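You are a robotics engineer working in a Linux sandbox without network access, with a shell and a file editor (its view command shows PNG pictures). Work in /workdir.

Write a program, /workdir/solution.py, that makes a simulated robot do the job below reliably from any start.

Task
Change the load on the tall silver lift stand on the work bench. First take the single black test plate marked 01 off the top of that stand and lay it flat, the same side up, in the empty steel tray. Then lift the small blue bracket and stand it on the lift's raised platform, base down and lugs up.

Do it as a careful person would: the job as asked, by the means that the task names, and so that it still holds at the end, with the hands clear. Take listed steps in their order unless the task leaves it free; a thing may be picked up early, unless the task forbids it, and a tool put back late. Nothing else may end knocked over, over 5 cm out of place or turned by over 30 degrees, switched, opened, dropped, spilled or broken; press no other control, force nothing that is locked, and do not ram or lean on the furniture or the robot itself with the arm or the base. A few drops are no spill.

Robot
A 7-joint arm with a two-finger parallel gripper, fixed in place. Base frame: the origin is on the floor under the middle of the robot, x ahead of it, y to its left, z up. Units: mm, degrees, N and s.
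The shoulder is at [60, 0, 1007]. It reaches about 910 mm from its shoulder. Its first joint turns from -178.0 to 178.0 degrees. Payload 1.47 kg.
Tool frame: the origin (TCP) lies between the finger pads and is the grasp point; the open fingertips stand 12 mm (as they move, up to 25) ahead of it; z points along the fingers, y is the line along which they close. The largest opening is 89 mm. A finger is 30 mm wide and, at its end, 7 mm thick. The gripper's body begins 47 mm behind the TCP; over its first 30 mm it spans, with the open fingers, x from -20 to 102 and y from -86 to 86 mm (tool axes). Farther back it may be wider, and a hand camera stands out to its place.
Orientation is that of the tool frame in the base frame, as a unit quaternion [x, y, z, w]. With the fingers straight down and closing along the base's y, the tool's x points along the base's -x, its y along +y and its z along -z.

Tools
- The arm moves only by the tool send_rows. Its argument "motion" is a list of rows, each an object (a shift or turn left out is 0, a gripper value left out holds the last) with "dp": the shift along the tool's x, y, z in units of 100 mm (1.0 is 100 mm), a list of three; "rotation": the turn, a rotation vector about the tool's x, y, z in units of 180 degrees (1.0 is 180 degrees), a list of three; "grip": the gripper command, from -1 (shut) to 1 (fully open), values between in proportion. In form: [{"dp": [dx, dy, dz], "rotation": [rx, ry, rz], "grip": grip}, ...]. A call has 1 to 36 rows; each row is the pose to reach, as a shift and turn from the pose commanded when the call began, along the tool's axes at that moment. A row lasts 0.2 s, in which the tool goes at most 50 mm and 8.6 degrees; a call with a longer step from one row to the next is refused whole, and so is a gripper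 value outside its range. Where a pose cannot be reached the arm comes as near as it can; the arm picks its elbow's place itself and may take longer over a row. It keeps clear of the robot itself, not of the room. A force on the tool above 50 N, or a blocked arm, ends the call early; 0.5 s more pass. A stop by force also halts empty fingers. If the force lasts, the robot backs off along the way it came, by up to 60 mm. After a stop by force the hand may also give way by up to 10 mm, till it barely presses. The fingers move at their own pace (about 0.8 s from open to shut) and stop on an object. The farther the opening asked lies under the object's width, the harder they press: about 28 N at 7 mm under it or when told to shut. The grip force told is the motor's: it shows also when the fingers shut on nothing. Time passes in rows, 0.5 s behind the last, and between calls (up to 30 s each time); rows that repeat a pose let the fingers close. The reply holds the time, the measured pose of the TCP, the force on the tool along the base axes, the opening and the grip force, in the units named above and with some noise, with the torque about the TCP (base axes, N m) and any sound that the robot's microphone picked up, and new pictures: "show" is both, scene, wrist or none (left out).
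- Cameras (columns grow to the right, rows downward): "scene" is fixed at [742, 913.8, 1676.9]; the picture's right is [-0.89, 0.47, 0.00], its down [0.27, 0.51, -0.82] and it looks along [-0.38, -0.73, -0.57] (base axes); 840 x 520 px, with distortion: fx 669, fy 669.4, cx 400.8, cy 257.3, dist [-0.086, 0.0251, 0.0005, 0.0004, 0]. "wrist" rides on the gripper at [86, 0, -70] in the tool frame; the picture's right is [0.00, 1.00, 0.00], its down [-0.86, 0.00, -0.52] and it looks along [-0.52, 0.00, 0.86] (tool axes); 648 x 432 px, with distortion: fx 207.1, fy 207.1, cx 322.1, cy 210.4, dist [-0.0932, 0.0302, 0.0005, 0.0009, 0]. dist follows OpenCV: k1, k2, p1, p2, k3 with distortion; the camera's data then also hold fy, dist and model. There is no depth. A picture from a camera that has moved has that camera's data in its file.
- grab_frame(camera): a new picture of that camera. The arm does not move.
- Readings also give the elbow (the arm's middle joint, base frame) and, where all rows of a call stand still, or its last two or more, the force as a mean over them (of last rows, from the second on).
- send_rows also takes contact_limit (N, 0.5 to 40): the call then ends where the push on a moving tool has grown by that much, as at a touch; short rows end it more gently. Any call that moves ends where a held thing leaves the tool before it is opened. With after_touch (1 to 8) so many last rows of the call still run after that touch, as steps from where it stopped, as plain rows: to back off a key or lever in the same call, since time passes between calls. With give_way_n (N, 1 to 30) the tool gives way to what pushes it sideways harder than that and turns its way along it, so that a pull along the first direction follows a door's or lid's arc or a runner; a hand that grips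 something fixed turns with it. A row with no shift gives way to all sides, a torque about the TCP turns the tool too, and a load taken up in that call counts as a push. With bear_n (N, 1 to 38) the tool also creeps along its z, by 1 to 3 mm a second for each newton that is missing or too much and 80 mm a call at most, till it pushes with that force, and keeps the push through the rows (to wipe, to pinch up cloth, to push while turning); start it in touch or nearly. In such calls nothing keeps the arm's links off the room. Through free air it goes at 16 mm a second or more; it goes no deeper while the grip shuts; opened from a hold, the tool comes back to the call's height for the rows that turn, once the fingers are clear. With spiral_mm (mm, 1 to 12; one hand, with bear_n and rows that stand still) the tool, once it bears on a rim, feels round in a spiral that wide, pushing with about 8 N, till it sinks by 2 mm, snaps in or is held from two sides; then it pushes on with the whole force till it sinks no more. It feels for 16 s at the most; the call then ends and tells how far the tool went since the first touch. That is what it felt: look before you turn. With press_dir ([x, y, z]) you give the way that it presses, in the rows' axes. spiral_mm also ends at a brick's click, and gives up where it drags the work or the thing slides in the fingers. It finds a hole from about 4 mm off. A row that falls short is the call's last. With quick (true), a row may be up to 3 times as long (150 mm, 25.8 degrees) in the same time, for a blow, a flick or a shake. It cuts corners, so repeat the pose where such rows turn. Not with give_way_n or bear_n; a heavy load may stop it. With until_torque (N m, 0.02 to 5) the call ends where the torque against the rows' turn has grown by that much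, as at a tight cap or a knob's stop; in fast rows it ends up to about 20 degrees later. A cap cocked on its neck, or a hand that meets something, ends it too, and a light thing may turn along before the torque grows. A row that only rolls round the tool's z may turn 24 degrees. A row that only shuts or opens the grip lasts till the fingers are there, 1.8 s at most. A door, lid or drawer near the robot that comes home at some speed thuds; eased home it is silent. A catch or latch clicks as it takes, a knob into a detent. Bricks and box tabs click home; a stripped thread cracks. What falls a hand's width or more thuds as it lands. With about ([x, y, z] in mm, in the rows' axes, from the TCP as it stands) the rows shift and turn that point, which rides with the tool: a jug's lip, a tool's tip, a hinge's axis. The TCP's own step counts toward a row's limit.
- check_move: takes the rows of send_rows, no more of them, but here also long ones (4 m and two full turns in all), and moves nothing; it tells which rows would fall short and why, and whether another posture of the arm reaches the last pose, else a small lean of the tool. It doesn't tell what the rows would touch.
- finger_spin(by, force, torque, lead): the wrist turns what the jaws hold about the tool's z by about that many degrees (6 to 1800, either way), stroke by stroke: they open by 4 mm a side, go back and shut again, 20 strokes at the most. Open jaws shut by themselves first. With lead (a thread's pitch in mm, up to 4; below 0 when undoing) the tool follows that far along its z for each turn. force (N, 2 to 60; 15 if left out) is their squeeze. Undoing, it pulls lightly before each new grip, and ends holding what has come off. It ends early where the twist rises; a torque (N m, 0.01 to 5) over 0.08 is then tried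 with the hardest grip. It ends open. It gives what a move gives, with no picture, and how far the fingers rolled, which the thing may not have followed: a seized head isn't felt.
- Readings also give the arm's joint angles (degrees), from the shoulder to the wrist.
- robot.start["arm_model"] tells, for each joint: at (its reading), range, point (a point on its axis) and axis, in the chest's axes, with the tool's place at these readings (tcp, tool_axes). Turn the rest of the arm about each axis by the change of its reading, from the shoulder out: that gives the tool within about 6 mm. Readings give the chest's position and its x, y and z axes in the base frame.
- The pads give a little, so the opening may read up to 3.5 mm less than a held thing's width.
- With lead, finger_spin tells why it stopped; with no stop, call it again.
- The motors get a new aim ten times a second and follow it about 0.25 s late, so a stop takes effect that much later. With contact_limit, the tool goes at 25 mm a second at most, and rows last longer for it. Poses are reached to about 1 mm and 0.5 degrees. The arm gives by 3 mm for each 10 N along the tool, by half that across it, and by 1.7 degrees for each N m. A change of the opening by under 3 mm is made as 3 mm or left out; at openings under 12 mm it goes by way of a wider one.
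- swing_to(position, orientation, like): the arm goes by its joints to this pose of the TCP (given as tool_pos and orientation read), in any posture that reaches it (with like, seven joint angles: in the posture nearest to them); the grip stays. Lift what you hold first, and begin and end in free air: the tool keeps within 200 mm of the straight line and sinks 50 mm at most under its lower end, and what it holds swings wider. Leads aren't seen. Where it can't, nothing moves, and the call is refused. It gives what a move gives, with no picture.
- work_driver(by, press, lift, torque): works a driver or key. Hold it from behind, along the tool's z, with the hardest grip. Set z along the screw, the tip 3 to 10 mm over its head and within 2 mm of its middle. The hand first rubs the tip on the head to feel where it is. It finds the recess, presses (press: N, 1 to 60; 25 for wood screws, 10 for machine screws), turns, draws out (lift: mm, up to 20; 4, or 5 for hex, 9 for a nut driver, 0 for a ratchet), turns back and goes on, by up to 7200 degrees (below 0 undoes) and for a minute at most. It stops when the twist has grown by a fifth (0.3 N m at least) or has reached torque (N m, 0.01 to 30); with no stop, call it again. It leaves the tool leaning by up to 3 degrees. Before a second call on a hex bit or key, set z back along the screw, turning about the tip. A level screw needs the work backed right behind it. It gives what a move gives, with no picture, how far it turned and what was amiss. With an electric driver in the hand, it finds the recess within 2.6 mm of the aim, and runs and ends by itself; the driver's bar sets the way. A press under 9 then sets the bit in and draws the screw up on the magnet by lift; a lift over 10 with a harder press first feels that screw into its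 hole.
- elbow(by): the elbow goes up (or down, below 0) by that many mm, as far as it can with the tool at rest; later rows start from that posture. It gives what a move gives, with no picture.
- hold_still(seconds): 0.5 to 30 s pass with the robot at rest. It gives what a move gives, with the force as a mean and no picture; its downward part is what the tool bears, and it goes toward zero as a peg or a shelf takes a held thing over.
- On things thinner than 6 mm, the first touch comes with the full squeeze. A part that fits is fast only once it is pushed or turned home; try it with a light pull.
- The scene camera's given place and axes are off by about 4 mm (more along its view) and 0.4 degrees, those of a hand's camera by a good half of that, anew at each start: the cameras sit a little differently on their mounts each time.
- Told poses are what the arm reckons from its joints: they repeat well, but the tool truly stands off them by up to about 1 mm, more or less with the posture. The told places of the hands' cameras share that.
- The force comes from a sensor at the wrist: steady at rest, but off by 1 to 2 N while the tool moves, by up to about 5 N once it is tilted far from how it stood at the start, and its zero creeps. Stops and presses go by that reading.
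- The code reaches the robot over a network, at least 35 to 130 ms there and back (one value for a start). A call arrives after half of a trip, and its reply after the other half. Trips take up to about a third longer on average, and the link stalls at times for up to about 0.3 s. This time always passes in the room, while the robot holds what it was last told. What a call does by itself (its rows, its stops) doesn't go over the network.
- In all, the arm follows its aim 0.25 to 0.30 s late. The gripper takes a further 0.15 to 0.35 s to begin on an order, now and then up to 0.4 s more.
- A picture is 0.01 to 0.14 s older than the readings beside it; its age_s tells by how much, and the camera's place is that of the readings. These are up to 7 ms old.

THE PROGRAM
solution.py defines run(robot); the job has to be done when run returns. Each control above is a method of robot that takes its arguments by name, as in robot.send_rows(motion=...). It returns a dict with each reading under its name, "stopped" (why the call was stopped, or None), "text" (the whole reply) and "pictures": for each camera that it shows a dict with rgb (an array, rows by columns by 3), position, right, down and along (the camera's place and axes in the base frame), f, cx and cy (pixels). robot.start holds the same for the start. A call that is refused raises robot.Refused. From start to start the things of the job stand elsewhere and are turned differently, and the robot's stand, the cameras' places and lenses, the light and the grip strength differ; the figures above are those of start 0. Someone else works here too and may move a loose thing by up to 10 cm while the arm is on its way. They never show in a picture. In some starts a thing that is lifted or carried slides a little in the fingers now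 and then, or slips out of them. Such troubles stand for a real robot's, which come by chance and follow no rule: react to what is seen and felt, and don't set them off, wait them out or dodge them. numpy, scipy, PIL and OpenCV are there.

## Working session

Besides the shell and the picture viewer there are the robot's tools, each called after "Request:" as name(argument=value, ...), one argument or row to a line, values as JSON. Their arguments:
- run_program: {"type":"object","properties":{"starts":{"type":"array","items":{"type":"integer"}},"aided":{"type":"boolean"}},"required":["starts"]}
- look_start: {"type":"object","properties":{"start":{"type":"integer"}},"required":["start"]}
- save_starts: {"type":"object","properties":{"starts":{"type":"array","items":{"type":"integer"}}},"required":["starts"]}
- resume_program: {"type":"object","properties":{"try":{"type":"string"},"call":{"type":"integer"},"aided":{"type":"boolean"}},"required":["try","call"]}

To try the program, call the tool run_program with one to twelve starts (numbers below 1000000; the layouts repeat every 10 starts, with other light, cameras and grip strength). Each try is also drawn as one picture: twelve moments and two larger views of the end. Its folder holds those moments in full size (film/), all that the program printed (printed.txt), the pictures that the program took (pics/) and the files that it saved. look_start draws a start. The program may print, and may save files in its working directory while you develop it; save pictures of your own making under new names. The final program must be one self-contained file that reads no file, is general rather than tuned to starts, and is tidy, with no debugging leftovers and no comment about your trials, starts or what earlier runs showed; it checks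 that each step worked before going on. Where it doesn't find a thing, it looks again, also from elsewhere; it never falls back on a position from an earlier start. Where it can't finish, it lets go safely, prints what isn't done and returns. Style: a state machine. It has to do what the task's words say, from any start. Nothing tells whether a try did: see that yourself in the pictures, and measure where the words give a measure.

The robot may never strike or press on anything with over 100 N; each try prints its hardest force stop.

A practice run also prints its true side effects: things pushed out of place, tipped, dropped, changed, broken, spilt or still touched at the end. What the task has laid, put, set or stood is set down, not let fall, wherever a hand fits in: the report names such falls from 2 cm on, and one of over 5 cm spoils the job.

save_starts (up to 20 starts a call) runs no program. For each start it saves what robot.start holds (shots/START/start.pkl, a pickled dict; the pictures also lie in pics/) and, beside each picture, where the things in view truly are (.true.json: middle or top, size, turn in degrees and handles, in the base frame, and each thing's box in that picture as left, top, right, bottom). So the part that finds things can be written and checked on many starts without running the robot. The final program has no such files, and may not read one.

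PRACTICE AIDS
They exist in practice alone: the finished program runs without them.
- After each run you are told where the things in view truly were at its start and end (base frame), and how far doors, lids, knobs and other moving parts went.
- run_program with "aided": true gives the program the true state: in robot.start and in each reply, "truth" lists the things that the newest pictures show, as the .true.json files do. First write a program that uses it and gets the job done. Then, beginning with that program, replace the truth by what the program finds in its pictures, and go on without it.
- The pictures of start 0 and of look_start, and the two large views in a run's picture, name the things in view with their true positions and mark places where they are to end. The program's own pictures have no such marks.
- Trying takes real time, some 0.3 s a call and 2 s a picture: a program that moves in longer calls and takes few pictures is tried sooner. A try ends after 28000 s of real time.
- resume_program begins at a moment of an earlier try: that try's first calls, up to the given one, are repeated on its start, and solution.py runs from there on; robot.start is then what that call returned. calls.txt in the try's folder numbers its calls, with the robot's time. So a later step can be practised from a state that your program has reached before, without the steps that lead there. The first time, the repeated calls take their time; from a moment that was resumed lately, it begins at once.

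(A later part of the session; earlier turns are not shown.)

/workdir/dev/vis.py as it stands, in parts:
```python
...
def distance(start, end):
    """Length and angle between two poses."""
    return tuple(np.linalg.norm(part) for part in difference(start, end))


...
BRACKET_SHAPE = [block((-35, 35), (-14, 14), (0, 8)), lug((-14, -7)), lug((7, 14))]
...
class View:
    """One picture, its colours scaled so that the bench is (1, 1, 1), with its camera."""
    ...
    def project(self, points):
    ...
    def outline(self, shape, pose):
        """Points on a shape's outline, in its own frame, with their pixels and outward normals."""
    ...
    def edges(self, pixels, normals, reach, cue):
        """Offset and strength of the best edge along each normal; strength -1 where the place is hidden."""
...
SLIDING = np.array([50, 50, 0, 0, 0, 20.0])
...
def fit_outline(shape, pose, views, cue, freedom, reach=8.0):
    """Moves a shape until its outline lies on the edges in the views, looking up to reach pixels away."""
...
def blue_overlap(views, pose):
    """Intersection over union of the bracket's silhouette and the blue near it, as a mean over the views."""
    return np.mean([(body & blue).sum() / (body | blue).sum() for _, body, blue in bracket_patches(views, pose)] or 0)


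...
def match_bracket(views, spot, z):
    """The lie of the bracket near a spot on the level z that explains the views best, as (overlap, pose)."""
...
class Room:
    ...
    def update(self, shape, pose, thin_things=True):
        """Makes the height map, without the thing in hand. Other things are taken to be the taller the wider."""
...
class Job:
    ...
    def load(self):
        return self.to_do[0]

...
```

```bash
cd /workdir; ls runs/058_start178/pics | head -90 | tr '\n' ' '; echo; sed -n 1,140p runs/058_start178/calls.txt | cut -c1-150; cat dev/strip.py
```

```text
000_scene.json 000_scene.png 000_wrist.json 000_wrist.png 004_wrist.json 004_wrist.png 007_wrist.json 007_wrist.png 012_wrist.json 012_wrist.png 016_wrist.json 016_wrist.png 029_wrist.json 029_wrist.png 032_wrist.json 032_wrist.png 037_wrist.json 037_wrist.png 041_wrist.json 041_wrist.png 054_wrist.json 054_wrist.png 064_wrist.json 064_wrist.png 068_wrist.json 068_wrist.png 072_wrist.json 072_wrist.png 077_wrist.json 077_wrist.png 084_wrist.json 084_wrist.png 090_wrist.json 090_wrist.png 097_wrist.json 097_wrist.png 1002_wrist.json 1002_wrist.png 1006_wrist.json 1006_wrist.png 1014_wrist.json 1014_wrist.png 101_wrist.json 101_wrist.png 1028_wrist.json 1028_wrist.png 1032_wrist.json 1032_wrist.png 1035_wrist.json 1035_wrist.png 1048_wrist.json 1048_wrist.png 104_wrist.json 104_wrist.png 1052_wrist.json 1052_wrist.png 1063_wrist.json 1063_wrist.png 1078_wrist.json 1078_wrist.png 1089_wrist.json 1089_wrist.png 1102_wrist.json 1102_wrist.png 1106_wrist.json 1106_wrist.png 1115_wrist.json 1115_wrist.png 1118_wrist.json 1118_wrist.png 111_wrist.json 111_wrist.png 1127_wrist.json 1127_wrist.png 1139_wrist.json 1139_wrist.png 1151_wrist.json 1151_wrist.png 1155_wrist.json 1155_wrist.png 1159_wrist.json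 1159_wrist.png 1171_wrist.json 1171_wrist.png 1180_wrist.json 1180_wrist.png 1193_wrist.json 1193_wrist.png 1196_wrist.json 1196_wrist.png 
1 0.7 s check_move
2 7.3 s send_rows
3 7.3 s grab_frame
4 7.5 s check_move
5 9.5 s send_rows
6 9.5 s grab_frame
7 15.8 s check_move
8 18.7 s send_rows
9 20.2 s send_rows
10 20.3 s grab_frame
11 22.5 s send_rows
12 23.3 s send_rows
13 23.4 s grab_frame
14 24.2 s send_rows
15 25.6 s send_rows
16 28.1 s send_rows
17 29.5 s send_rows
18 31.1 s send_rows
19 32.2 s send_rows
20 34.6 s send_rows
21 34.6 s check_move
22 35.8 s send_rows
23 37.1 s send_rows
24 37.2 s grab_frame
25 37.6 s check_move
26 39.4 s send_rows
27 39.5 s grab_frame
28 44.0 s check_move
29 45.7 s send_rows
30 47.2 s send_rows
31 47.3 s grab_frame
32 49.5 s send_rows
33 50.3 s send_rows
34 50.4 s grab_frame
35 51.2 s send_rows
36 52.6 s send_rows
37 55.2 s send_rows
38 56.5 s send_rows
39 58.5 s send_rows
40 60.7 s send_rows
41 60.9 s check_move
42 64.9 s send_rows
43 67.2 s send_rows
44 67.2 s grab_frame
45 68.3 s send_rows
46 70.4 s send_rows
47 73.2 s send_rows
48 73.9 s send_rows
49 75.5 s send_rows
50 76.9 s send_rows
51 80.1 s send_rows
52 80.1 s grab_frame
53 80.4 s check_move
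54 82.5 s send_rows
55 84.0 s send_rows
56 84.1 s grab_frame
57 84.3 s check_move
58 86.8 s send_rows
59 86.9 s grab_frame
60 90.4 s check_move
61 94.8 s send_rows
62 96.4 s send_rows
63 96.4 s grab_frame
64 97.2 s send_rows
65 99.2 s send_rows
66 103.8 s send_rows
67 105.1 s send_rows
68 108.3 s send_rows
69 108.3 s grab_frame
70 108.6 s check_move
71 110.6 s send_rows
72 110.7 s check_move
73 114.5 s send_rows
74 114.5 s grab_frame
75 116.5 s send_rows
76 118.4 s send_rows
77 118.5 s check_move
78 119.6 s send_rows
79 121.6 s send_rows
80 121.6 s grab_frame
81 122.0 s check_move
82 124.3 s send_rows
83 124.3 s grab_frame
84 124.7 s check_move
85 127.6 s send_rows
86 127.6 s grab_frame
87 128.0 s check_move
88 128.1 s check_move
89 128.1 s check_move
90 129.9 s send_rows
91 133.1 s send_rows
92 133.1 s grab_frame
93 134.7 s check_move
94 136.6 s send_rows
95 138.3 s swing_to
96 139.8 s swing_to
97 141.4 s swing_to
98 143.0 s swing_to
99 144.5 s swing_to
100 145.8 s swing_to
101 145.9 s check_move
102 147.9 s send_rows
103 149.4 s send_rows
104 149.5 s grab_frame
105 149.9 s check_move
106 156.6 s send_rows
107 158.4 s send_rows
108 160.2 s send_rows
109 160.2 s grab_frame
110 160.6 s check_move
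111 160.6 s check_move
112 163.8 s send_rows
113 165.6 s send_rows
114 165.6 s grab_frame
115 167.0 s check_move
116 168.8 s send_rows
117 170.4 s swing_to
118 172.0 s swing_to
119 173.6 s swing_to
120 173.7 s check_move
121 175.8 s send_rows
122 177.3 s send_rows
123 178.1 s send_rows
124 178.1 s grab_frame
125 178.5 s check_move
126 186.1 s send_rows
127 187.7 s send_rows
128 187.7 s grab_frame
129 188.1 s check_move
130 188.1 s check_move
131 188.2 s check_move
132 190.0 s send_rows
133 192.8 s send_rows
134 196.2 s send_rows
135 197.0 s send_rows
136 197.0 s grab_frame
137 198.4 s check_move
138 199.1 s send_rows
139 200.9 s swing_to
140 202.6 s swing_to
import sys, glob, cv2, numpy as np
run, out, a, b = sys.argv[1], sys.argv[2], int(sys.argv[3]), int(sys.argv[4])
files = sorted(glob.glob(f'/workdir/runs/{run}/pics/*_wrist.png'))[a:b]
ims = []
for f in files:
    im = cv2.resize(cv2.imread(f), None, fx=0.62, fy=0.62, interpolation=cv2.INTER_AREA)
    cv2.putText(im, f.split('/')[-1][:3], (3, 18), 0, 0.6, (0, 0, 255), 2); ims.append(im)
while len(ims) % 4: ims.append(np.zeros_like(ims[0]))
cv2.imwrite(out, np.vstack([np.hstack(ims[i:i + 4]) for i in range(0, len(ims), 4)]))
```

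View /workdir/runs/058_start178/film.png

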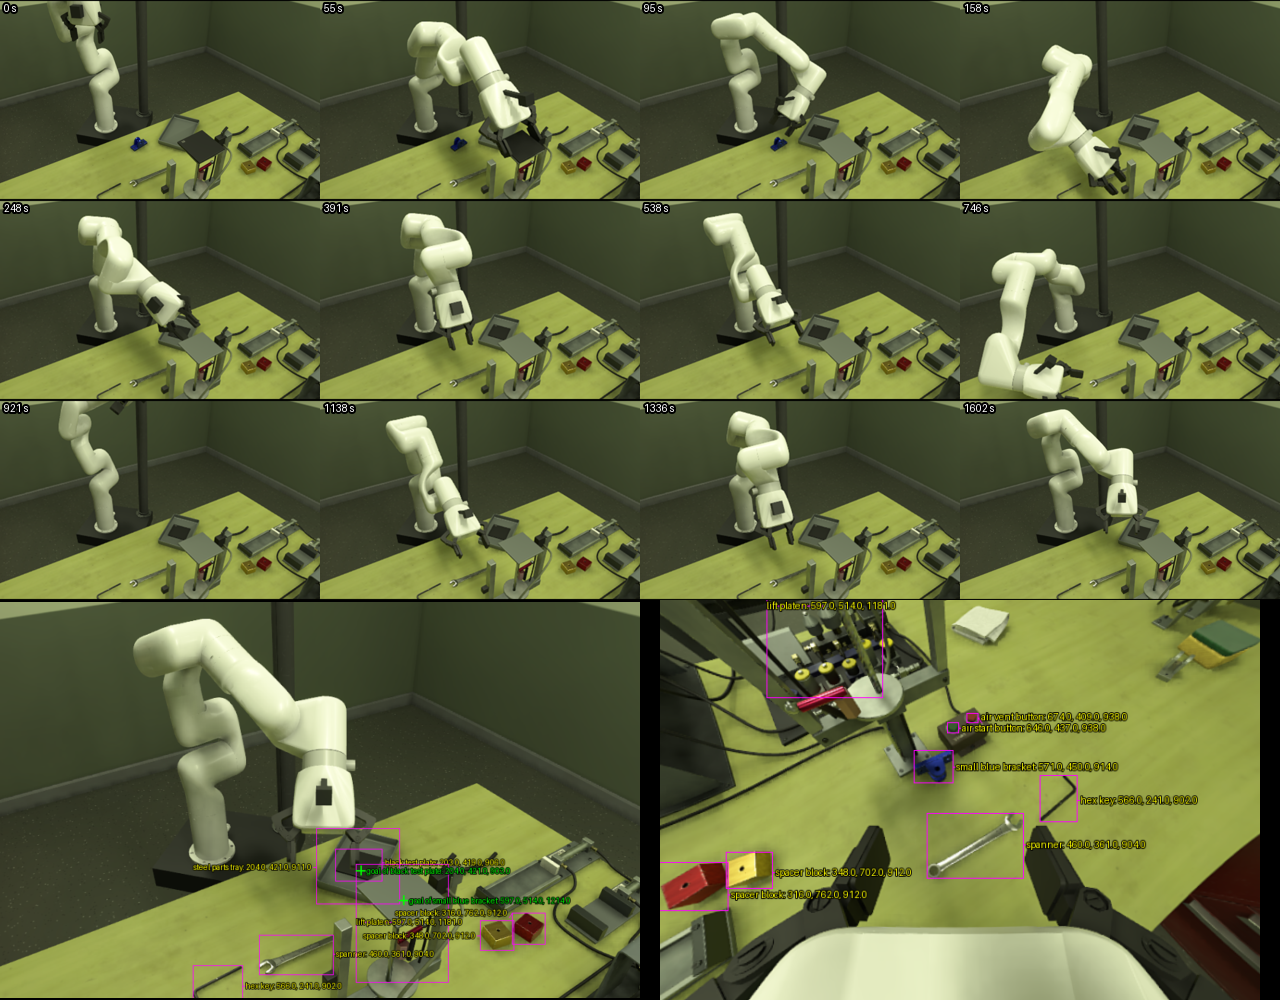

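```bash
cd /workdir; cat > dev/strip.py <<'E'
import sys, glob, cv2, numpy as np
run, out, a, b = sys.argv[1], sys.argv[2], int(sys.argv[3]), int(sys.argv[4])
files = sorted(glob.glob(f'/workdir/runs/{run}/pics/*_wrist.png'), key=lambda f: int(f.split('/')[-1].split('_')[0]))[a:b]
ims = []
for f in files:
    im = cv2.resize(cv2.imread(f), None, fx=0.62, fy=0.62, interpolation=cv2.INTER_AREA)
    cv2.putText(im, f.split('/')[-1].split('_')[0], (3, 18), 0, 0.6, (0, 0, 255), 2); ims.append(im)
while len(ims) % 4: ims.append(np.zeros_like(ims[0]))
cv2.imwrite(out, np.vstack([np.hstack(ims[i:i + 4]) for i in range(0, len(ims), 4)]))
E
python3 dev/strip.py 058_start178 /tmp/s.png 18 38; cat dev/p4_motion.py
```

```text
# ---------------------------------------------------------------- moving and looking

class Setback(Exception):
    """A step did not work out; the state machine tries it another way."""


class Refusal(Setback):
    """The robot would not take a call; nothing has moved."""


class Blocked(Setback):
    """No grip on the load can be planned."""


class Dropped(Setback):
    """The load is no longer in the fingers."""


class Rig:
    """The robot, with what it holds: planned moves, the gripper and the cameras."""
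    TRAVEL_GAP = 12.0
    EDGE_GAP = 200.0                   # a load is raised only this far from the bench's edge
    TOUCH, LIGHT_TOUCH = 2.5, 1.0      # the lift's platform sinks under about 2 N
    BEARING = 5.0
    SQUEEZE = 12.0                     # gives the full grip; fingers that shut farther on nothing would hit the bench

    def __init__(self, robot):
        self.robot, self.reading = robot, robot.start
        self.arm = Arm(robot.start)
        self.room = Room(self.arm.shoulder)
        self.held = self.grip = None
        self.way_out = []
        self.offsets = []
        camera = View(robot.start['pictures']['wrist'])
        self.camera = shift(*camera.origin)
        self.camera[:3, :3] = camera.axes.T
        self.camera = np.linalg.inv(self.pose) @ self.camera

    @property
    def pose(self):
        pose = shift(*self.reading['tool_pos'])
        pose[:3, :3] = Rotation.from_quat(self.reading['orientation']).as_matrix()
        return pose

    @property
    def joints(self):
        return np.array(self.reading['joint angles'], float)

    @property
    def opening(self):
        return float(np.clip(self.reading['opening'], 0, FULL_OPENING))

    @property
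    def held_pose(self):
        return self.pose @ np.linalg.inv(self.grip.tool)

    def call(self, control, **arguments):
        """Runs a control and tells why it stopped early, if it did."""
        try:
            self.reading = getattr(self.robot, control)(**arguments)
        except self.robot.Refused as refusal:
            raise Refusal(f'{control} was refused: {refusal}') from None
        stopped = self.reading['stopped']
        if self.held and (self.opening < self.grip.width - 6 or 'left the tool' in (stopped or '')):
            raise Dropped(f'{self.held.name} left the fingers')
        return stopped

    def rows(self, poses):
        steps = (difference(self.pose, pose) for pose in poses)
        return [{'dp': (move / 100).tolist(), 'rotation': (spin / 180).tolist()} for move, spin in steps]

    def glide(self, target, step=40.0):
        """Goes straight to a pose, starting and ending gently, by at most step mm a row."""
        length, angle = distance(self.pose, target)
        count = int(np.pi / 2 * max(length / step, angle / 8)) + 1
        if count > 36:
            self.glide(between(self.pose, target, [0.5])[0], step)
            return self.glide(target, step)
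        shares = (1 - np.cos(np.pi * np.arange(1, count + 1) / count)) / 2
        stopped = self.call('send_rows', motion=self.rows(between(self.pose, target, shares)))
        if not close(self.pose, target, 6, 3):
            raise Setback(f'a move fell short: {stopped}')

    def reach(self, target, step):
        """Goes to a pose unless the tool is there, and once more if it ends a little off."""
        for _ in range(2):
            if not close(self.pose, target, 1.0, 0.6):
                self.glide(target, step)

    def feel(self, target, step):
        """Goes slowly toward a pose; True if something is touched on the way, twice at the same place."""
        start, touch = self.pose, None
        limit = self.LIGHT_TOUCH if self.room.at_lift(target) else self.TOUCH
        for _ in range(12):
            count = int(np.clip(np.ceil(distance(self.pose, target)[0] / step), 1, 36))
            poses = between(self.pose, target, np.arange(1, count + 1) / count)
            if not self.call('send_rows', motion=self.rows(poses), contact_limit=limit):
                return False
            if touch is not None and close(touch, self.pose, 2.0, 2):
                break
            touch, step = self.pose, min(step, 1.5)
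            back = (start - target)[:3, 3]
            self.glide(shift(*3 * back / max(np.linalg.norm(back), 1e-6)) @ touch)
        return True

    def draw(self, way):
        """Moves along a level way while bearing down on what the fingertips touch."""
        count = min(36, int(np.linalg.norm(way) / 2) + 1)
        poses = between(self.pose, shift(*way) @ self.pose, np.arange(1, count + 1) / count)
        self.call('send_rows', motion=self.rows(poses), bear_n=self.BEARING, press_dir=(-self.pose[2, :3]).tolist())

    def set_opening(self, opening):
        if abs(opening - self.opening) > 1:
            self.call('send_rows', motion=[{'grip': 2 * opening / FULL_OPENING - 1}] * 2)

    def in_reach(self, poses):
        return 'every row is in reach' in self.robot.check_move(motion=self.rows(poses))['text']

    def view(self, picture, offset=(0, 0, 0), margin=9):
        """A picture as a view with the hand masked out."""
        view = View(picture, offset)
        view.hide(finger_shape(self.opening) + hand_shape(self.opening)[:3], self.pose, margin)
        return view

    def look(self):
        """A new view from the hand camera. Also measures how a held load now sits in the fingers."""
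        picture = self.robot.grab_frame(camera='wrist')['pictures']['wrist']
        if not self.held and self.opening > 84 and len(self.offsets) < 5:
            offset = mount_offset(picture, self.pose, self.opening)
            if offset is not None:
                self.offsets.append(offset)
        view = self.view(picture, np.median(self.offsets, axis=0), 3) if self.offsets else self.view(picture)
        if self.held:
            self.measure_hold(view.within(self.pose))
            view.hide(self.held.shape, self.held_pose, 5)
        self.room.note(view)
        return view

    def measure_hold(self, view):
        """Fits the held load where it was and, in case that it has slid, farther down between the pads."""
        down = -self.pose[2, :3] * (1, 0, 1)
        fits = [fit_outline(self.held.shape, shift(*slide * down) @ np.linalg.inv(self.grip.tool), [view],
                            self.held.cue, BETWEEN_PADS, 14) for slide in (0, 11, 22)]
        fit = max(fits, key=lambda fit: fit.support + 0.1 * (fit is fits[0]))
        if fit.good(0.55, 0.2):
            self.grip = replace(self.grip, tool=np.linalg.inv(fit.pose))

    def look_from_outside(self):
        return self.view(self.robot.grab_frame(camera='scene')['pictures']['scene'])

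    def hand_gaps(self, tools, opening):
        points, radii = hand_spheres(round(opening, 1))
        return self.room.clearance(apply(tools, points), radii)

    def postures(self, chains):
        """For each chain of poses, the best posture in which the arm can go along it, as cost and first joints."""
        seeds = self.arm.seeds(chains[:, 0])
        poses = np.repeat(chains, seeds.shape[1], 0)
        first, usable = self.arm.solve(poses[:, 0], seeds.reshape(-1, 7), 24)
        costs = abs(first - self.joints).max(1) / 200
        joints = first.copy()
        for index in range(chains.shape[1]):
            if not usable.any():
                break
            solved, reached = self.arm.solve(poses[usable, index], joints[usable], 7)
            centres, radii = self.arm.spheres(solved)
            off_column = np.linalg.norm((centres - self.arm.shoulder)[:, :4, :2], axis=-1) > 135
            reached &= (off_column | (centres[:, :4, 2] > self.arm.shoulder[2] + 160)).all(1)
            reached &= (self.room.clearance(centres, radii) > 10) & (abs(solved - joints[usable]).max(1) < 70)
            costs[usable] += self.arm.strain(solved).sum(1) / 2
            joints[usable] = solved
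            usable[usable] = reached
        costs = np.where(usable, costs, np.inf).reshape(seeds.shape[:2])
        return costs.min(1), first.reshape(seeds.shape)[np.arange(len(chains)), costs.argmin(1)]

    def is_clear(self, postures):
        """Whether the arm, the hand and what it holds keep clear of the room along a path."""
        tools = self.arm.forward(postures)[0]
        gaps = self.hand_gaps(tools, np.round(self.opening))
        gaps = np.minimum(gaps, self.room.clearance(*self.arm.spheres(postures)))
        if self.held:
            points = np.vstack(self.held.shape + [filled(self.held.shape[0], 12)])
            gaps = np.minimum(gaps, self.room.clearance(apply(tools @ np.linalg.inv(self.grip.tool), points), 0))
        return gaps.min() > min(self.TRAVEL_GAP, gaps[0] - 1, gaps[-1] - 1)

    def straight_path(self, poses, then=()):
        """The postures on straight ways from here through poses, or None if they or those then are not clear."""
        path = self.arm.follow([self.pose, *poses], self.joints)
        if path is None or not self.is_clear(path):
            return None
        rest = self.arm.follow([poses[-1], *then], path[-1])
        if rest is None or self.room.clearance(*self.arm.spheres(rest)).min() < 5:
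            return None
        return path if self.in_reach([*poses, *then]) else None

    def leave(self):
        """Backs out of the place where the hand last worked."""
        while self.way_out:
            self.glide(self.way_out.pop(0), 25.0)

    def rise(self):
        """Goes up to where it can travel, if the way there is clear."""
        risen = self.room.gate_over(self.pose)
        if not close(self.pose, risen, 2, 1) and self.straight_path([risen]) is not None:
            self.glide(risen)

    def go_inland(self):
        """Carries the load in from the bench's edge at the height that it has, as far as the way is clear."""
        for way in np.arange(self.EDGE_GAP - self.room.inland(self.held_pose[:3, 3]), 20, -40):
            inward = shift(*way * self.room.lift[:3, 0]) @ self.pose
            if self.straight_path([inward]) is not None:
                return self.glide(inward, 25.0)

    def straight_route(self, target, gate, then, joints=None):
        """Poses that lead to a target by straight ways, ending in about the posture if one is given; or None."""
        risen = self.room.gate_over(self.pose)
        middle = between(risen, gate, [0.5])[0]
        middle[:3, 3] = *self.arm.shoulder[:2] + polar(380, heading(middle[:3, 3] - self.arm.shoulder)), BENCH_Z + 420
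        for route in ([target], [gate, target], [risen, target], [risen, gate, target], [risen, middle, gate, target]):
            path = self.straight_path(route, then)
            if path is not None and (joints is None or abs(path[-1] - joints).max() < 70):
                return route
        return None

    def travel(self, target, gate, joints, then=()):
        """Goes to a target, if need be by way of its gate in the given posture, so that the poses then can follow."""
        self.leave()
        if self.held and target[2, 3] > self.pose[2, 3] + 100:
            self.go_inland()
        route = self.straight_route(target, gate, then, None if self.held else joints)
        if route is None:
            self.rise()
            with contextlib.suppress(Refusal):         # then the posture that the arm is in has to do
                self.change_posture(joints)
            route = self.straight_route(target, gate, then)
        if route is None:
            raise Setback('the arm cannot get there')
        for pose in route:
            if not close(self.pose, pose, 2, 1):
                self.glide(pose)

    def change_posture(self, joints):
        """Swings to a posture; where that is refused, turns toward the work first, away from the robot's mast."""
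        try:
            self.swing(joints)
        except Refusal:
            aside = heading(self.pose[:3, 3] - self.arm.shoulder) - self.room.facing
            self.swing(self.joints - aside * np.eye(7)[0])
            self.swing(joints)

    def swing(self, joints):
        """Goes by the joints, directly or by way of raised postures; a load is kept over the bench."""
        first, last = self.arm.raised(self.joints), self.arm.raised(joints)
        paths = []
        for stops in ([], [last], [first], [first, last]):
            corners = [self.joints, *stops, joints]
            legs = [np.linspace(start, end, 8 * int(abs(end - start).max() / 50 + 1) + 1)[1:]
                    for start, end in zip(corners, corners[1:])]
            paths.append(np.vstack([self.joints, *legs]))
        paths = [path for path in paths if self.is_clear(path)]
        if not paths:
            raise Setback('there is no clear way there')
        path = min(paths, key=lambda path: bool(self.held) and not self.room.over_bench(self.arm.forward(path)[0]))
        for piece in path[1:].reshape(-1, 8, 7):
            self.swing_along(piece)

    def swing_along(self, postures):
        """Swings to the last of a row of postures; in two halves where the whole is refused."""
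        pose = self.arm.forward(postures)[0][-1]
        try:
            self.call('swing_to', position=pose[:3, 3].tolist(), like=postures[-1].tolist(),
                      orientation=Rotation.from_matrix(pose[:3, :3]).as_quat().tolist())
        except Refusal:
            if len(postures) == 1:
                raise
            for half in np.split(postures, 2):
                self.swing_along(half)
        if not close(self.pose, pose, 8, 4) or abs(self.joints - postures[-1]).max() > 40:
            raise Setback('a swing fell short')

    def visit(self, poses, costs):
        """Goes to the cheapest of some poses in free air that it can get to, and tells which, or None."""
        chains = np.array([(self.room.gate_over(pose), pose) for pose in poses])
        strain, joints = self.postures(chains)
        costs = np.where(self.hand_gaps(chains, FULL_OPENING).min(1) > 25, strain + costs, np.inf)
        for index in [index for index in np.argsort(costs)[:4] if np.isfinite(costs[index])]:
            try:
                self.travel(chains[index, 1], chains[index, 0], joints[index])
                return index
            except Dropped:
                raise
            except Setback:
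                continue
        return None


# ---------------------------------------------------------------- planning grips

@dataclass
class Work:
    """A pose of the tool at a load, for picking it up or putting it down."""
    tool: np.ndarray
    grip: Grip
    cost: float
    goal: np.ndarray = None        # the pose in which the load is to be put
    back: float = 0.0              # the hand comes in on a slant, from this far back
    joints: np.ndarray = None      # the posture at its gate
    final: bool = False            # the goal is where the load belongs


def has_room(rig, work):
    """Whether the hand fits at a work, with the fingers open and shut, and on its way there."""
    if (rig.room.clearance(apply(work.tool, np.vstack(finger_shape(work.grip.width))), 0) < 0.2
            or rig.hand_gaps(work.tool, work.grip.opening) < 0.2):
        return False
    gate, hover = rig.room.approach(work.tool, work.back)
    way = np.vstack([between(work.tool, hover, [0.3, 0.6]), between(hover, gate, [0, 0.33, 0.66, 1])])
    return np.all(rig.hand_gaps(way, work.grip.opening) > (0, 0, 2, 2, 2, 2))


def is_handy(room, tool):
    """Whether the hand is fairly upright, and at the lift has its camera high enough to look down on it."""
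    return tool[2, 2] < 0.3 and abs(tool[2, 1]) < 0.6 and (tool[2, 0] > -0.25 or not room.at_lift(tool))


def workable(rig, works, limit):
    """The cheapest of the works for which the hand has room and the arm a posture, with their whole cost."""
    works = [replace(work, cost=work.cost + 2 * rig.room.mishaps_at(work.tool))
             for work in works if is_handy(rig.room, work.tool)]
    works.sort(key=lambda work: work.cost)
    found = []
    for first in range(0, len(works), 60):
        batch = [work for work in works[first:first + 60] if has_room(rig, work)]
        if batch:
            costs, joints = rig.postures(np.array([(*rig.room.approach(work.tool, work.back), work.tool)
                                                   for work in batch]))
            found += [replace(work, cost=work.cost + cost, joints=posture)
                      for work, cost, posture in zip(batch, costs, joints) if np.isfinite(cost)]
        if len(found) >= limit:
            break
    return sorted(found, key=lambda work: work.cost)[:limit]


def touchdown(load, goal, grip):
    """The tool's pose at which the load, or the fingertips that reach past it, come down at a goal."""
    tool = goal @ grip.tool
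    return shift(z=max(0.0, lowest(load.shape, goal) - lowest(finger_shape(grip.width), tool)) + 0.5) @ tool


def destinations(rig, load):
    """Lists of (pose, cost) where the load may be put: where it belongs, then places for a new grip."""
    spots = rig.room.free_spots(np.r_[load.seat(rig.room)[:2, 3], BENCH_Z])
    as_it_lies = resting(load.shape, shift(*-load.pose[:3, 3]) @ load.pose, 0)
    return [load.goals(rig.room)] + [
        [(shift(*spot) @ turn('z', yaw) @ lie, 0.3 * rank + slope(lie) / 60)
         for rank, spot in enumerate(spots) for lie in lies
         for yaw in heading(spot - rig.arm.shoulder) + np.arange(0, 360, 45)]
        for lies in (*load.halfway_lies(), [as_it_lies])]


def placings(load, goals, grip, cost=0.0):
    """The works that put the load, so gripped, at the goals, with the fingers closing along a level line."""
    return [Work(touchdown(load, goal, grip), grip, cost + extra, goal)
            for goal, extra in goals if abs((goal @ grip.tool)[2, 1]) < 0.1]


def plan_pick(rig, load):
    """The best grip on the load with which it can also be put where it belongs, or else a step nearer to that."""
    for thin_things, back in itertools.product((True, False), (0, 100)):
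        rig.room.update(load.shape, load.pose, thin_things)
        picks = workable(rig, [Work(load.pose @ grip.tool, grip, grip.cost, back=back) for grip in load.grips], 80)
        if picks and load.is_placed(rig.room):
            return picks[0]
        for goals in destinations(rig, load):
            places = workable(rig, [work for pick in picks for work in placings(load, goals, pick.grip, pick.cost)], 25)
            pairs = [(place.cost + abs(place.joints - pick.joints).max() / 120, pick)
                     for place in places for pick in picks if pick.grip is place.grip]
            if pairs:
                return min(pairs, key=lambda pair: pair[0])[1]
    raise Blocked(f'there is no way to grip {load.name}')


def plan_place(rig, load, aside):
    """The best work that puts the held load down; with aside, not where it belongs."""
    rig.room.update(load.shape, load.pose)
    for stage, goals in enumerate(destinations(rig, load)):
        places = [] if aside and stage == 0 else workable(rig, placings(load, goals, rig.grip), 25)
        if places:
            return replace(places[0], final=stage == 0)
    raise Setback(f'there is no way to put {load.name} down')


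def plan_slide(rig, plate):
    """The best work that sets the shut fingertips on the middle of the plate."""
    works = []
    for azimuth, tilt in itertools.product(range(0, 360, 45), (10, 30)):
        hand = leaning(azimuth, tilt)
        tool = shift(*plate.pose[:3, 3] + (0, 0, PLATE_THICK / 2)) @ hand @ shift(15, 0, -fingertip_z(0))
        works.append(Work(tool, Grip(np.linalg.inv(plate.pose) @ tool, 0, 0, 0), tilt / 30))
    for work in workable(rig, works, 1):
        return work
    raise Blocked(f'there is no way to touch {plate.name}')
```

View /tmp/s.png

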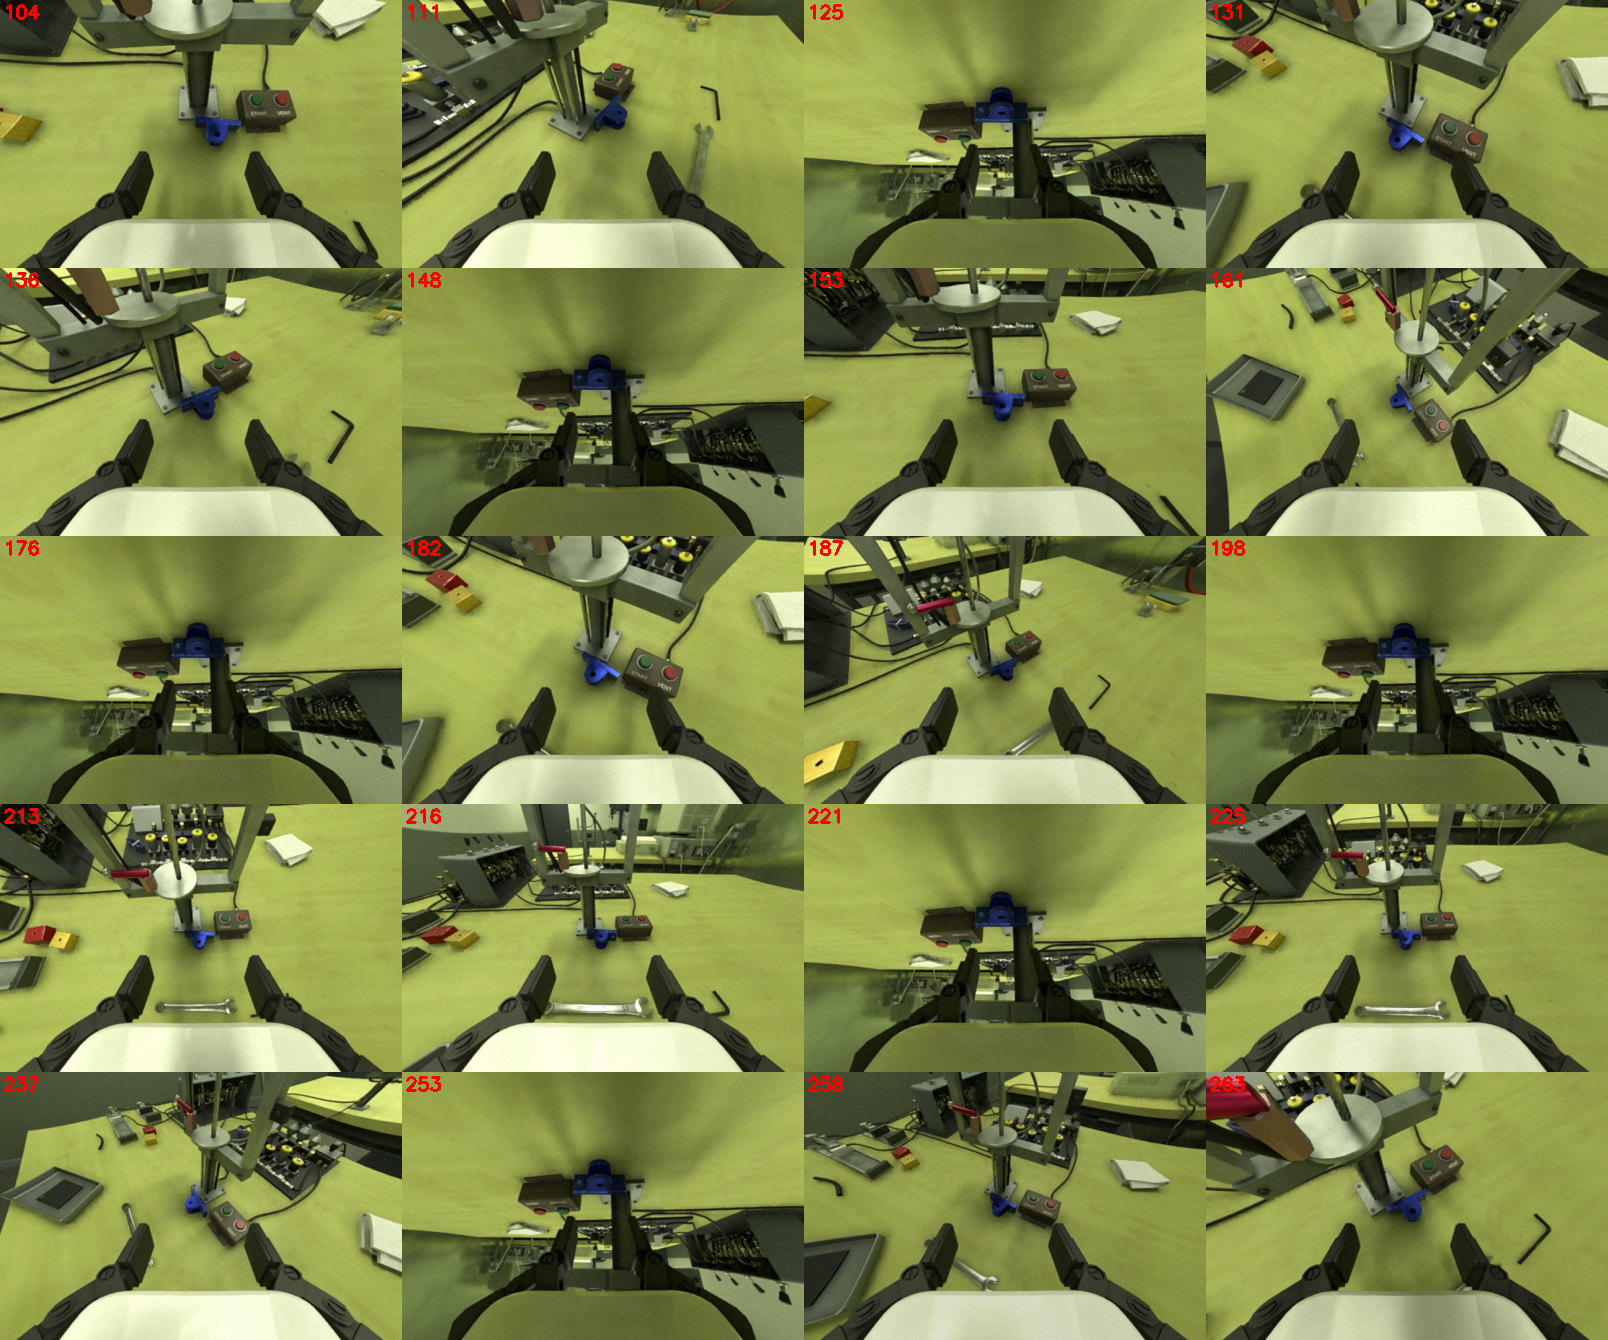

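```bash
cd /workdir; cat dev/p1_geometry.py | sed -n 1,200p; cat runs/058_start178/pics/125_wrist.json; cat dev/build.sh; cat dev/mkresume.py; ls dev
```

```text
"""Changes the load on the lift stand: the test plate goes into the tray, the bracket onto the lift.

Things are found by fitting their known shapes to the hand camera's pictures. Grips and postures are
planned on a model of the arm, and a state machine (class Job) does and checks one step after another.
Poses are 4 x 4 matrices in the base frame; units are mm, degrees and N.
"""
import contextlib
import copy
import functools
import itertools
from dataclasses import dataclass, replace
from enum import Enum, auto

import cv2
import numpy as np
from scipy.spatial.transform import Rotation

BENCH_Z = 900.0
PLATE_SIZE, PLATE_THICK = 80.0, 5.0
PLATFORM_SIZE, PLATFORM_HEIGHT = 76.0, 313.0
TRAY_SIZE, TRAY_RIM, TRAY_FLOOR = (200.0, 125.0), 22.0, 3.0
FULL_OPENING = 88.9
TRAVEL_Z = BENCH_Z + 200


# ---------------------------------------------------------------- geometry

def shift(x=0.0, y=0.0, z=0.0):
    pose = np.eye(4)
    pose[:3, 3] = x, y, z
    return pose


def turn(axis, degrees):
    pose = np.eye(4)
    pose[:3, :3] = Rotation.from_euler(axis, degrees, degrees=True).as_matrix()
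    return pose


def leaning(azimuth, tilt):
    """Hand whose fingers point down, leaning by tilt toward azimuth, with the camera on that side."""
    return turn('z', azimuth) @ turn('y', -tilt) @ turn('x', 180)


def apply(pose, points):
    """Points (n, 3) under a pose, or under each of a stack of poses."""
    return points @ np.swapaxes(pose[..., :3, :3], -1, -2) + pose[..., None, :3, 3]


def heading(vector):
    return np.degrees(np.arctan2(vector[1], vector[0]))


def polar(radius, azimuth):
    return radius * np.array([np.cos(np.radians(azimuth)), np.sin(np.radians(azimuth))])


def slope(pose):
    """Angle between a pose's z axis and the vertical."""
    return np.degrees(np.arccos(np.clip(pose[2, 2], -1, 1)))


def difference(start, end):
    """Shift and rotation vector from one pose to another, in the first one's axes."""
    step = np.linalg.inv(start) @ end
    return step[:3, 3], Rotation.from_matrix(step[:3, :3]).as_rotvec(degrees=True)


def distance(start, end):
    """Length and angle between two poses."""
    return tuple(np.linalg.norm(part) for part in difference(start, end))


def close(start, end, length, angle):
    return all(np.less(distance(start, end), (length, angle)))


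def between(start, end, shares):
    """Poses at the given shares of the straight way between two poses."""
    move, spin = difference(start, end)
    steps = np.tile(np.eye(4), (len(shares), 1, 1))
    steps[:, :3, 3] = np.outer(shares, move)
    steps[:, :3, :3] = Rotation.from_rotvec(np.outer(shares, spin), degrees=True).as_matrix()
    return start @ steps


def nudged(pose, change):
    """A pose shifted along, and turned about its own origin round, the base axes."""
    result = pose.copy()
    result[:3, 3] += change[:3]
    result[:3, :3] = Rotation.from_rotvec(change[3:], degrees=True).as_matrix() @ pose[:3, :3]
    return result


def block(xs, ys, zs):
    return np.array(list(itertools.product(xs, ys, zs)), float)


def filled(corners, spacing):
    """A grid of points throughout a body with eight corners, ordered as block() orders them."""
    grid = corners.reshape(2, 2, 2, 3)
    for axis in range(3):
        first, last = np.split(grid, 2, axis)
        count = int(np.ceil(np.linalg.norm(last - first, axis=-1).max() / spacing)) + 1
        grid = np.concatenate([first + share * (last - first) for share in np.linspace(0, 1, count)], axis)
    return grid.reshape(-1, 3)


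# ---------------------------------------------------------------- shapes, as lists of convex parts

def slab(size, low, high):
    return block((-size / 2, size / 2), (-size / 2, size / 2), (low, high))


def lug(ys):
    profile = [(-17, 8), (17, 8)] + [polar(13.5, angle) + (0, 24.5) for angle in range(10, 171, 20)]
    return np.array([(x, y, z) for x, z in profile for y in ys], float)


def tray_rim():
    """Only the rim gives the tray a dependable outline, since its outer walls mirror the bench."""
    inner = np.array(TRAY_SIZE) / 2 - 7
    rim = [(inner + polar(7, angle)) * signs for angle in (0, 45, 90)
           for signs in itertools.product((-1, 1), repeat=2)]
    return np.array([(x, y, z) for x, y in rim for z in (TRAY_RIM - 3, TRAY_RIM)])


PLATE_SHAPE = [slab(PLATE_SIZE, -PLATE_THICK / 2, PLATE_THICK / 2)]
PLATFORM_SHAPE = [slab(PLATFORM_SIZE, -4, 0)]
TRAY_SHAPE = [tray_rim()]
BRACKET_SHAPE = [block((-35, 35), (-14, 14), (0, 8)), lug((-14, -7)), lug((7, 14))]

# Room taken by the lift, from its platform's top, with x pointing away from the robot.
LIFT_BOXES = np.array([[(-38, -38, -5), (38, 38, 0)],          # platform
                       [(-10, 53, -200), (10, 100, 0)],        # upright with the limit switch
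                       [(-6, 68, 0), (6, 92, 25)],             # the switch's arm
                       [(-10, -94, -200), (10, -70, -4)],      # plain upright
                       [(-40, -40, -170), (40, 72, -70)],      # flange and lever
                       [(-17, -100, -194), (80, 100, -70)],    # crossbar, and the hoses behind it
                       [(-23, -23, -320), (90, 23, -190)],     # post
                       [(-34, -34, -320), (34, 34, -306)],     # foot
                       [(-48, -154, -320), (8, -64, -270)]],   # box with the air buttons
                      float)


def fingertip_z(opening):
    """How far the fingertips stand ahead of the TCP: their linkage carries them forward as they shut."""
    return np.sqrt(55.0 ** 2 - (35.5 - (FULL_OPENING - opening) / 2) ** 2) - 30.0


def finger_pair(opening, width, ys, zs):
    """Two boxes that ride with the fingers; ys count outward from the pads and zs from the tips."""
    return [block((-width / 2, width / 2), side * (opening / 2 + np.array(ys)), fingertip_z(opening) + np.array(zs))
            for side in (-1, 1)]


def finger_shape(opening):
    """The two pads, the ribs on their backs and their roots."""
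    return (finger_pair(opening, 30, (0, 7), (-37, 0)) + finger_pair(opening, 8, (7, 12), (-21, -9))
            + finger_pair(opening, 30, (7, 12), (-37, -21)))


def hand_shape(opening):
    """The hand without its fingers: two links, the body, the box on its back and the camera."""
    root, half = fingertip_z(opening) - 37, opening / 2
    links = [np.array([(x, side * y, z) for x in (-15, 15)
                       for y, z in ((half, root), (20, -75), (half + 16, root), (half / 2 + 66, -75))])
             for side in (-1, 1)]
    body = np.array([(sx * x, sy * 56, z) for sx in (-1, 1) for sy in (-1, 1) for x, z in ((21, -46), (40, -130))])
    return links + [body, block((-56, -30), (-18, 18), (-115, -78)), block((72, 108), (-20, 20), (-88, -54))]


def resting(shape, orientation, z):
    """Pose in which a shape, so turned, touches the level z, with its middle over the origin."""
    points = apply(orientation, np.vstack(shape))
    middle = (points.min(0) + points.max(0)) / 2
    return shift(-middle[0], -middle[1], z - points[:, 2].min()) @ orientation


def lowest(shape, pose):
    return apply(pose, np.vstack(shape))[:, 2].min()


{"position": [466.1, 371.3, 1001.7], "right": [-0.6175, 0.7866, -0.001], "down": [0.3176, 0.2506, 0.9146], "along": [0.7196, 0.5645, -0.4045], "f": 207.1, "cx": 322.1, "cy": 210.4, "fy": 207.1, "dist": [-0.0932, 0.0302, 0.0005, 0.0009, 0], "model": "radial", "age_s": 0.045}#!/bin/bash
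# build.sh [dbg] [extra files]
cd /workdir; cat dev/p1_geometry.py dev/p2_vision.py dev/p3_models.py dev/p4_motion.py dev/p5_job.py > dev/vis.py
cp dev/vis.py solution.py
for f in "$@"; do cat dev/$f.py >> solution.py; done
python3 -m py_compile solution.py && wc -l solution.py
import sys, glob, pickle, subprocess, numpy as np
run, L = sys.argv[1], sys.argv[2]
d = pickle.load(open(sorted(glob.glob(f'/workdir/runs/{run}/v_*.pkl'))[int(sys.argv[3]) if len(sys.argv) > 3 else -1], 'rb')); st = pickle.load(open(f'/workdir/shots/{L}/start.pkl', 'rb'))
subprocess.run(['/workdir/dev/build.sh', 'dbg'])
open('/workdir/solution.py', 'a').write(f'''

def run(robot):
    first = robot.send_rows(motion=[{{}}], show='both')
    start = {{'arm_model': {st['arm_model']!r}, **robot.start, **first}}
    spy = _Spy(robot); spy.start = start
    job = LAST['job'] = Job(spy)
    job.room.set_lift(np.array({d['lift'].tolist()})); job.room.tray = np.array({d['tray'].tolist()}); job.plate.handled = True; job.plate.pose = np.array({d['plate'].tolist()})
    job.bracket.leads = []
    job.survey = lambda: State.SEARCH
    try: job.run()
    finally: print('\\n' * 60, 'END', {{k.name: v for k, v in job.tries.items() if v}}, 'todo', [l.name for l in job.to_do], ' ' * 3000)
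''')
base.py
build.sh
cam.py
dbg.py
e1.py
e2.py
e3.py
e4.py
e5.py
ed.py
endcheck.py
final_v1.py
final_v2.py
final_v3.py
final_v4.py
final_v5.py
kin.py
log.sh
mkresume.py
mont.py
old
p1_geometry.py
p2_vision.py
p3_models.py
p4_motion.py
p5_job.py
pv.py
sim.py
simrun.sh
strip.py
sum.sh
t_case.py
t_fuzz.py
t_hold.py
t_lift.py
t_neg.py
t_onlift.py
t_plate.py
t_plate2.py
t_rec.py
t_rec2.py
t_rim.py
t_rim2.py
t_shape.py
t_syn.py
util.py
vis.py
vis_old.py
x_drop.py
x_hidden.py
x_reseat.py
x_resume.py
x_survey.py
x_swing.py
x_tray.py
```

```bash
cd /workdir/dev; cat > t_178.py <<'E'
import sys, json, importlib, numpy as np, cv2
V = importlib.import_module(sys.argv[1]); globals().update({k: getattr(V, k) for k in dir(V) if not k.startswith('__')})
R = '/workdir/runs/058_start178/pics/'
def pic(n):
    d = json.load(open(f'{R}{n:03d}_wrist.json')); d['rgb'] = cv2.imread(f'{R}{n:03d}_wrist.png')[..., ::-1].copy(); return d
views = [View(pic(n)) for n in (104, 111)]
spot = np.array([571, 450, 917.])
ov, pose = match_bracket(views, spot, 900)
print(ov, np.round(pose, 2))
ims = []
for n in (104, 111, 125, 148, 176, 198):
    p = pic(n); v = View(p)
    fit = fit_outline(BRACKET_SHAPE, pose, [v], 'warmth', SLIDING, 12)
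    print(n, round(fit.support, 2), round(fit.seen, 2), np.round(distance(pose, fit.pose), 1), 'overlap', round(blue_overlap([v], pose), 2), round(blue_overlap([v], fit.pose), 2))
    c = v.project(pose[:3, 3][None])[0].astype(int); S = 4; h = 60
    crop = lambda im: cv2.resize(im[c[1]-h:c[1]+h, c[0]-h:c[0]+h], None, fx=S, fy=S, interpolation=cv2.INTER_CUBIC)
    a = crop(np.uint8(np.clip(p['rgb'][..., ::-1] * 1.6, 0, 255)))
    b = cv2.cvtColor(crop(np.uint8(np.clip((v.warmth + 1.5) * 70, 0, 255))), cv2.COLOR_GRAY2BGR)
    for P, col in ((pose, (0, 255, 255)), (fit.pose, (0, 0, 255))):
        pts, px, nr = v.outline(BRACKET_SHAPE, P)
        off, st = v.edges(px, nr, 3.0, 'warmth')
        for q, o, s in zip(px, off, st):
            q = tuple(((q - c + h + 0.5) * S).astype(int))
            cv2.circle(a, q, 1, col, -1)
            if P is fit.pose: cv2.circle(b, q, 2, (0, 255, 0) if abs(o) < 1.5 and s > 0.1 else (0, 0, 255), -1)
    ims.append(np.vstack([a, b]))
cv2.imwrite('/tmp/s.png', np.hstack(ims[1:5]))
E
python3 t_178.py vis
```

```text
0.7977600798145794 [[ 6.2000e-01  0.0000e+00 -7.8000e-01  5.8309e+02]
 [-7.8000e-01  0.0000e+00 -6.2000e-01  4.6448e+02]
 [ 0.0000e+00  1.0000e+00  0.0000e+00  9.1400e+02]
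 [ 0.0000e+00  0.0000e+00  0.0000e+00  1.0000e+00]]
104 0.74 1.0 [2.4 0.6] overlap 0.79 0.79
111 0.68 1.0 [1.6 0.1] overlap 0.8 0.81
125 0.42 1.0 [4.6 1. ] overlap 0.72 0.8
148 0.42 1.0 [4.6 1.1] overlap 0.71 0.8
176 0.45 1.0 [4.5 0.4] overlap 0.72 0.8
198 0.45 1.0 [4.5 0.5] overlap 0.72 0.79
```

View /tmp/s.png

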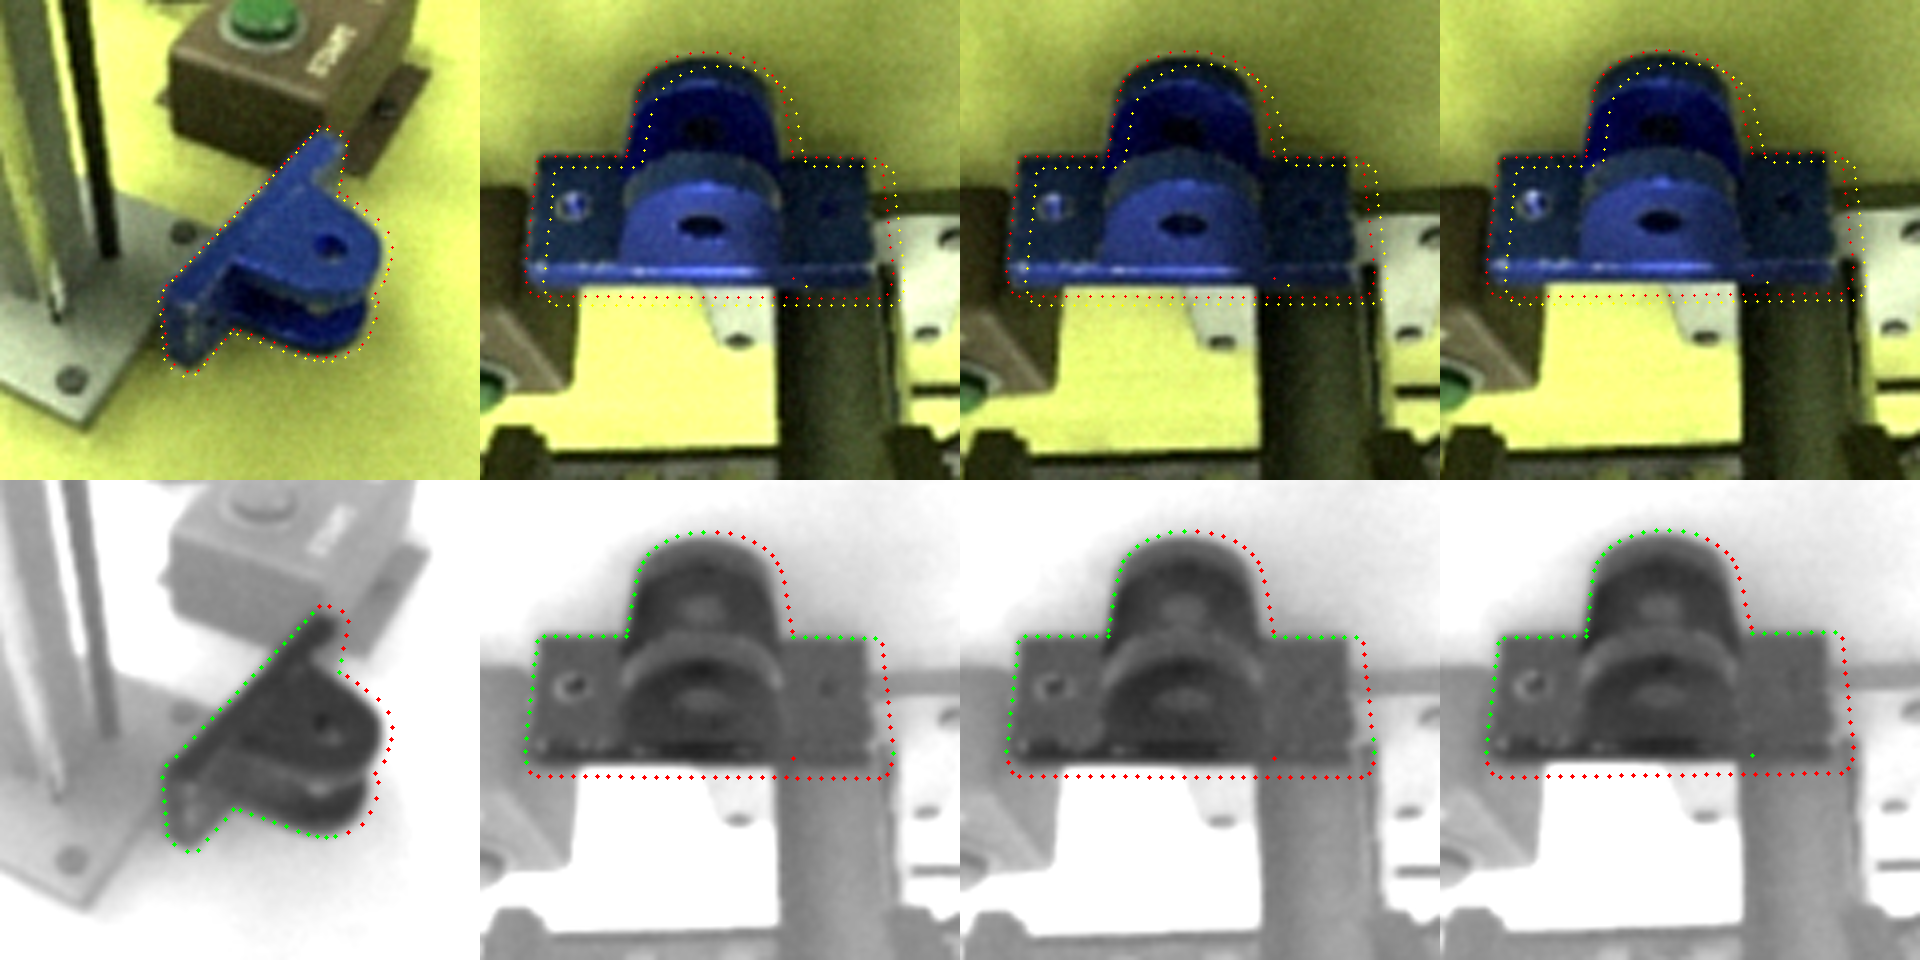

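Request:
save_starts(
  starts=[178,168],
)

```text
shots/178: start.pkl, pics/000_scene.true.json, pics/000_wrist.true.json
shots/168: start.pkl, pics/000_scene.true.json, pics/000_wrist.true.json
```

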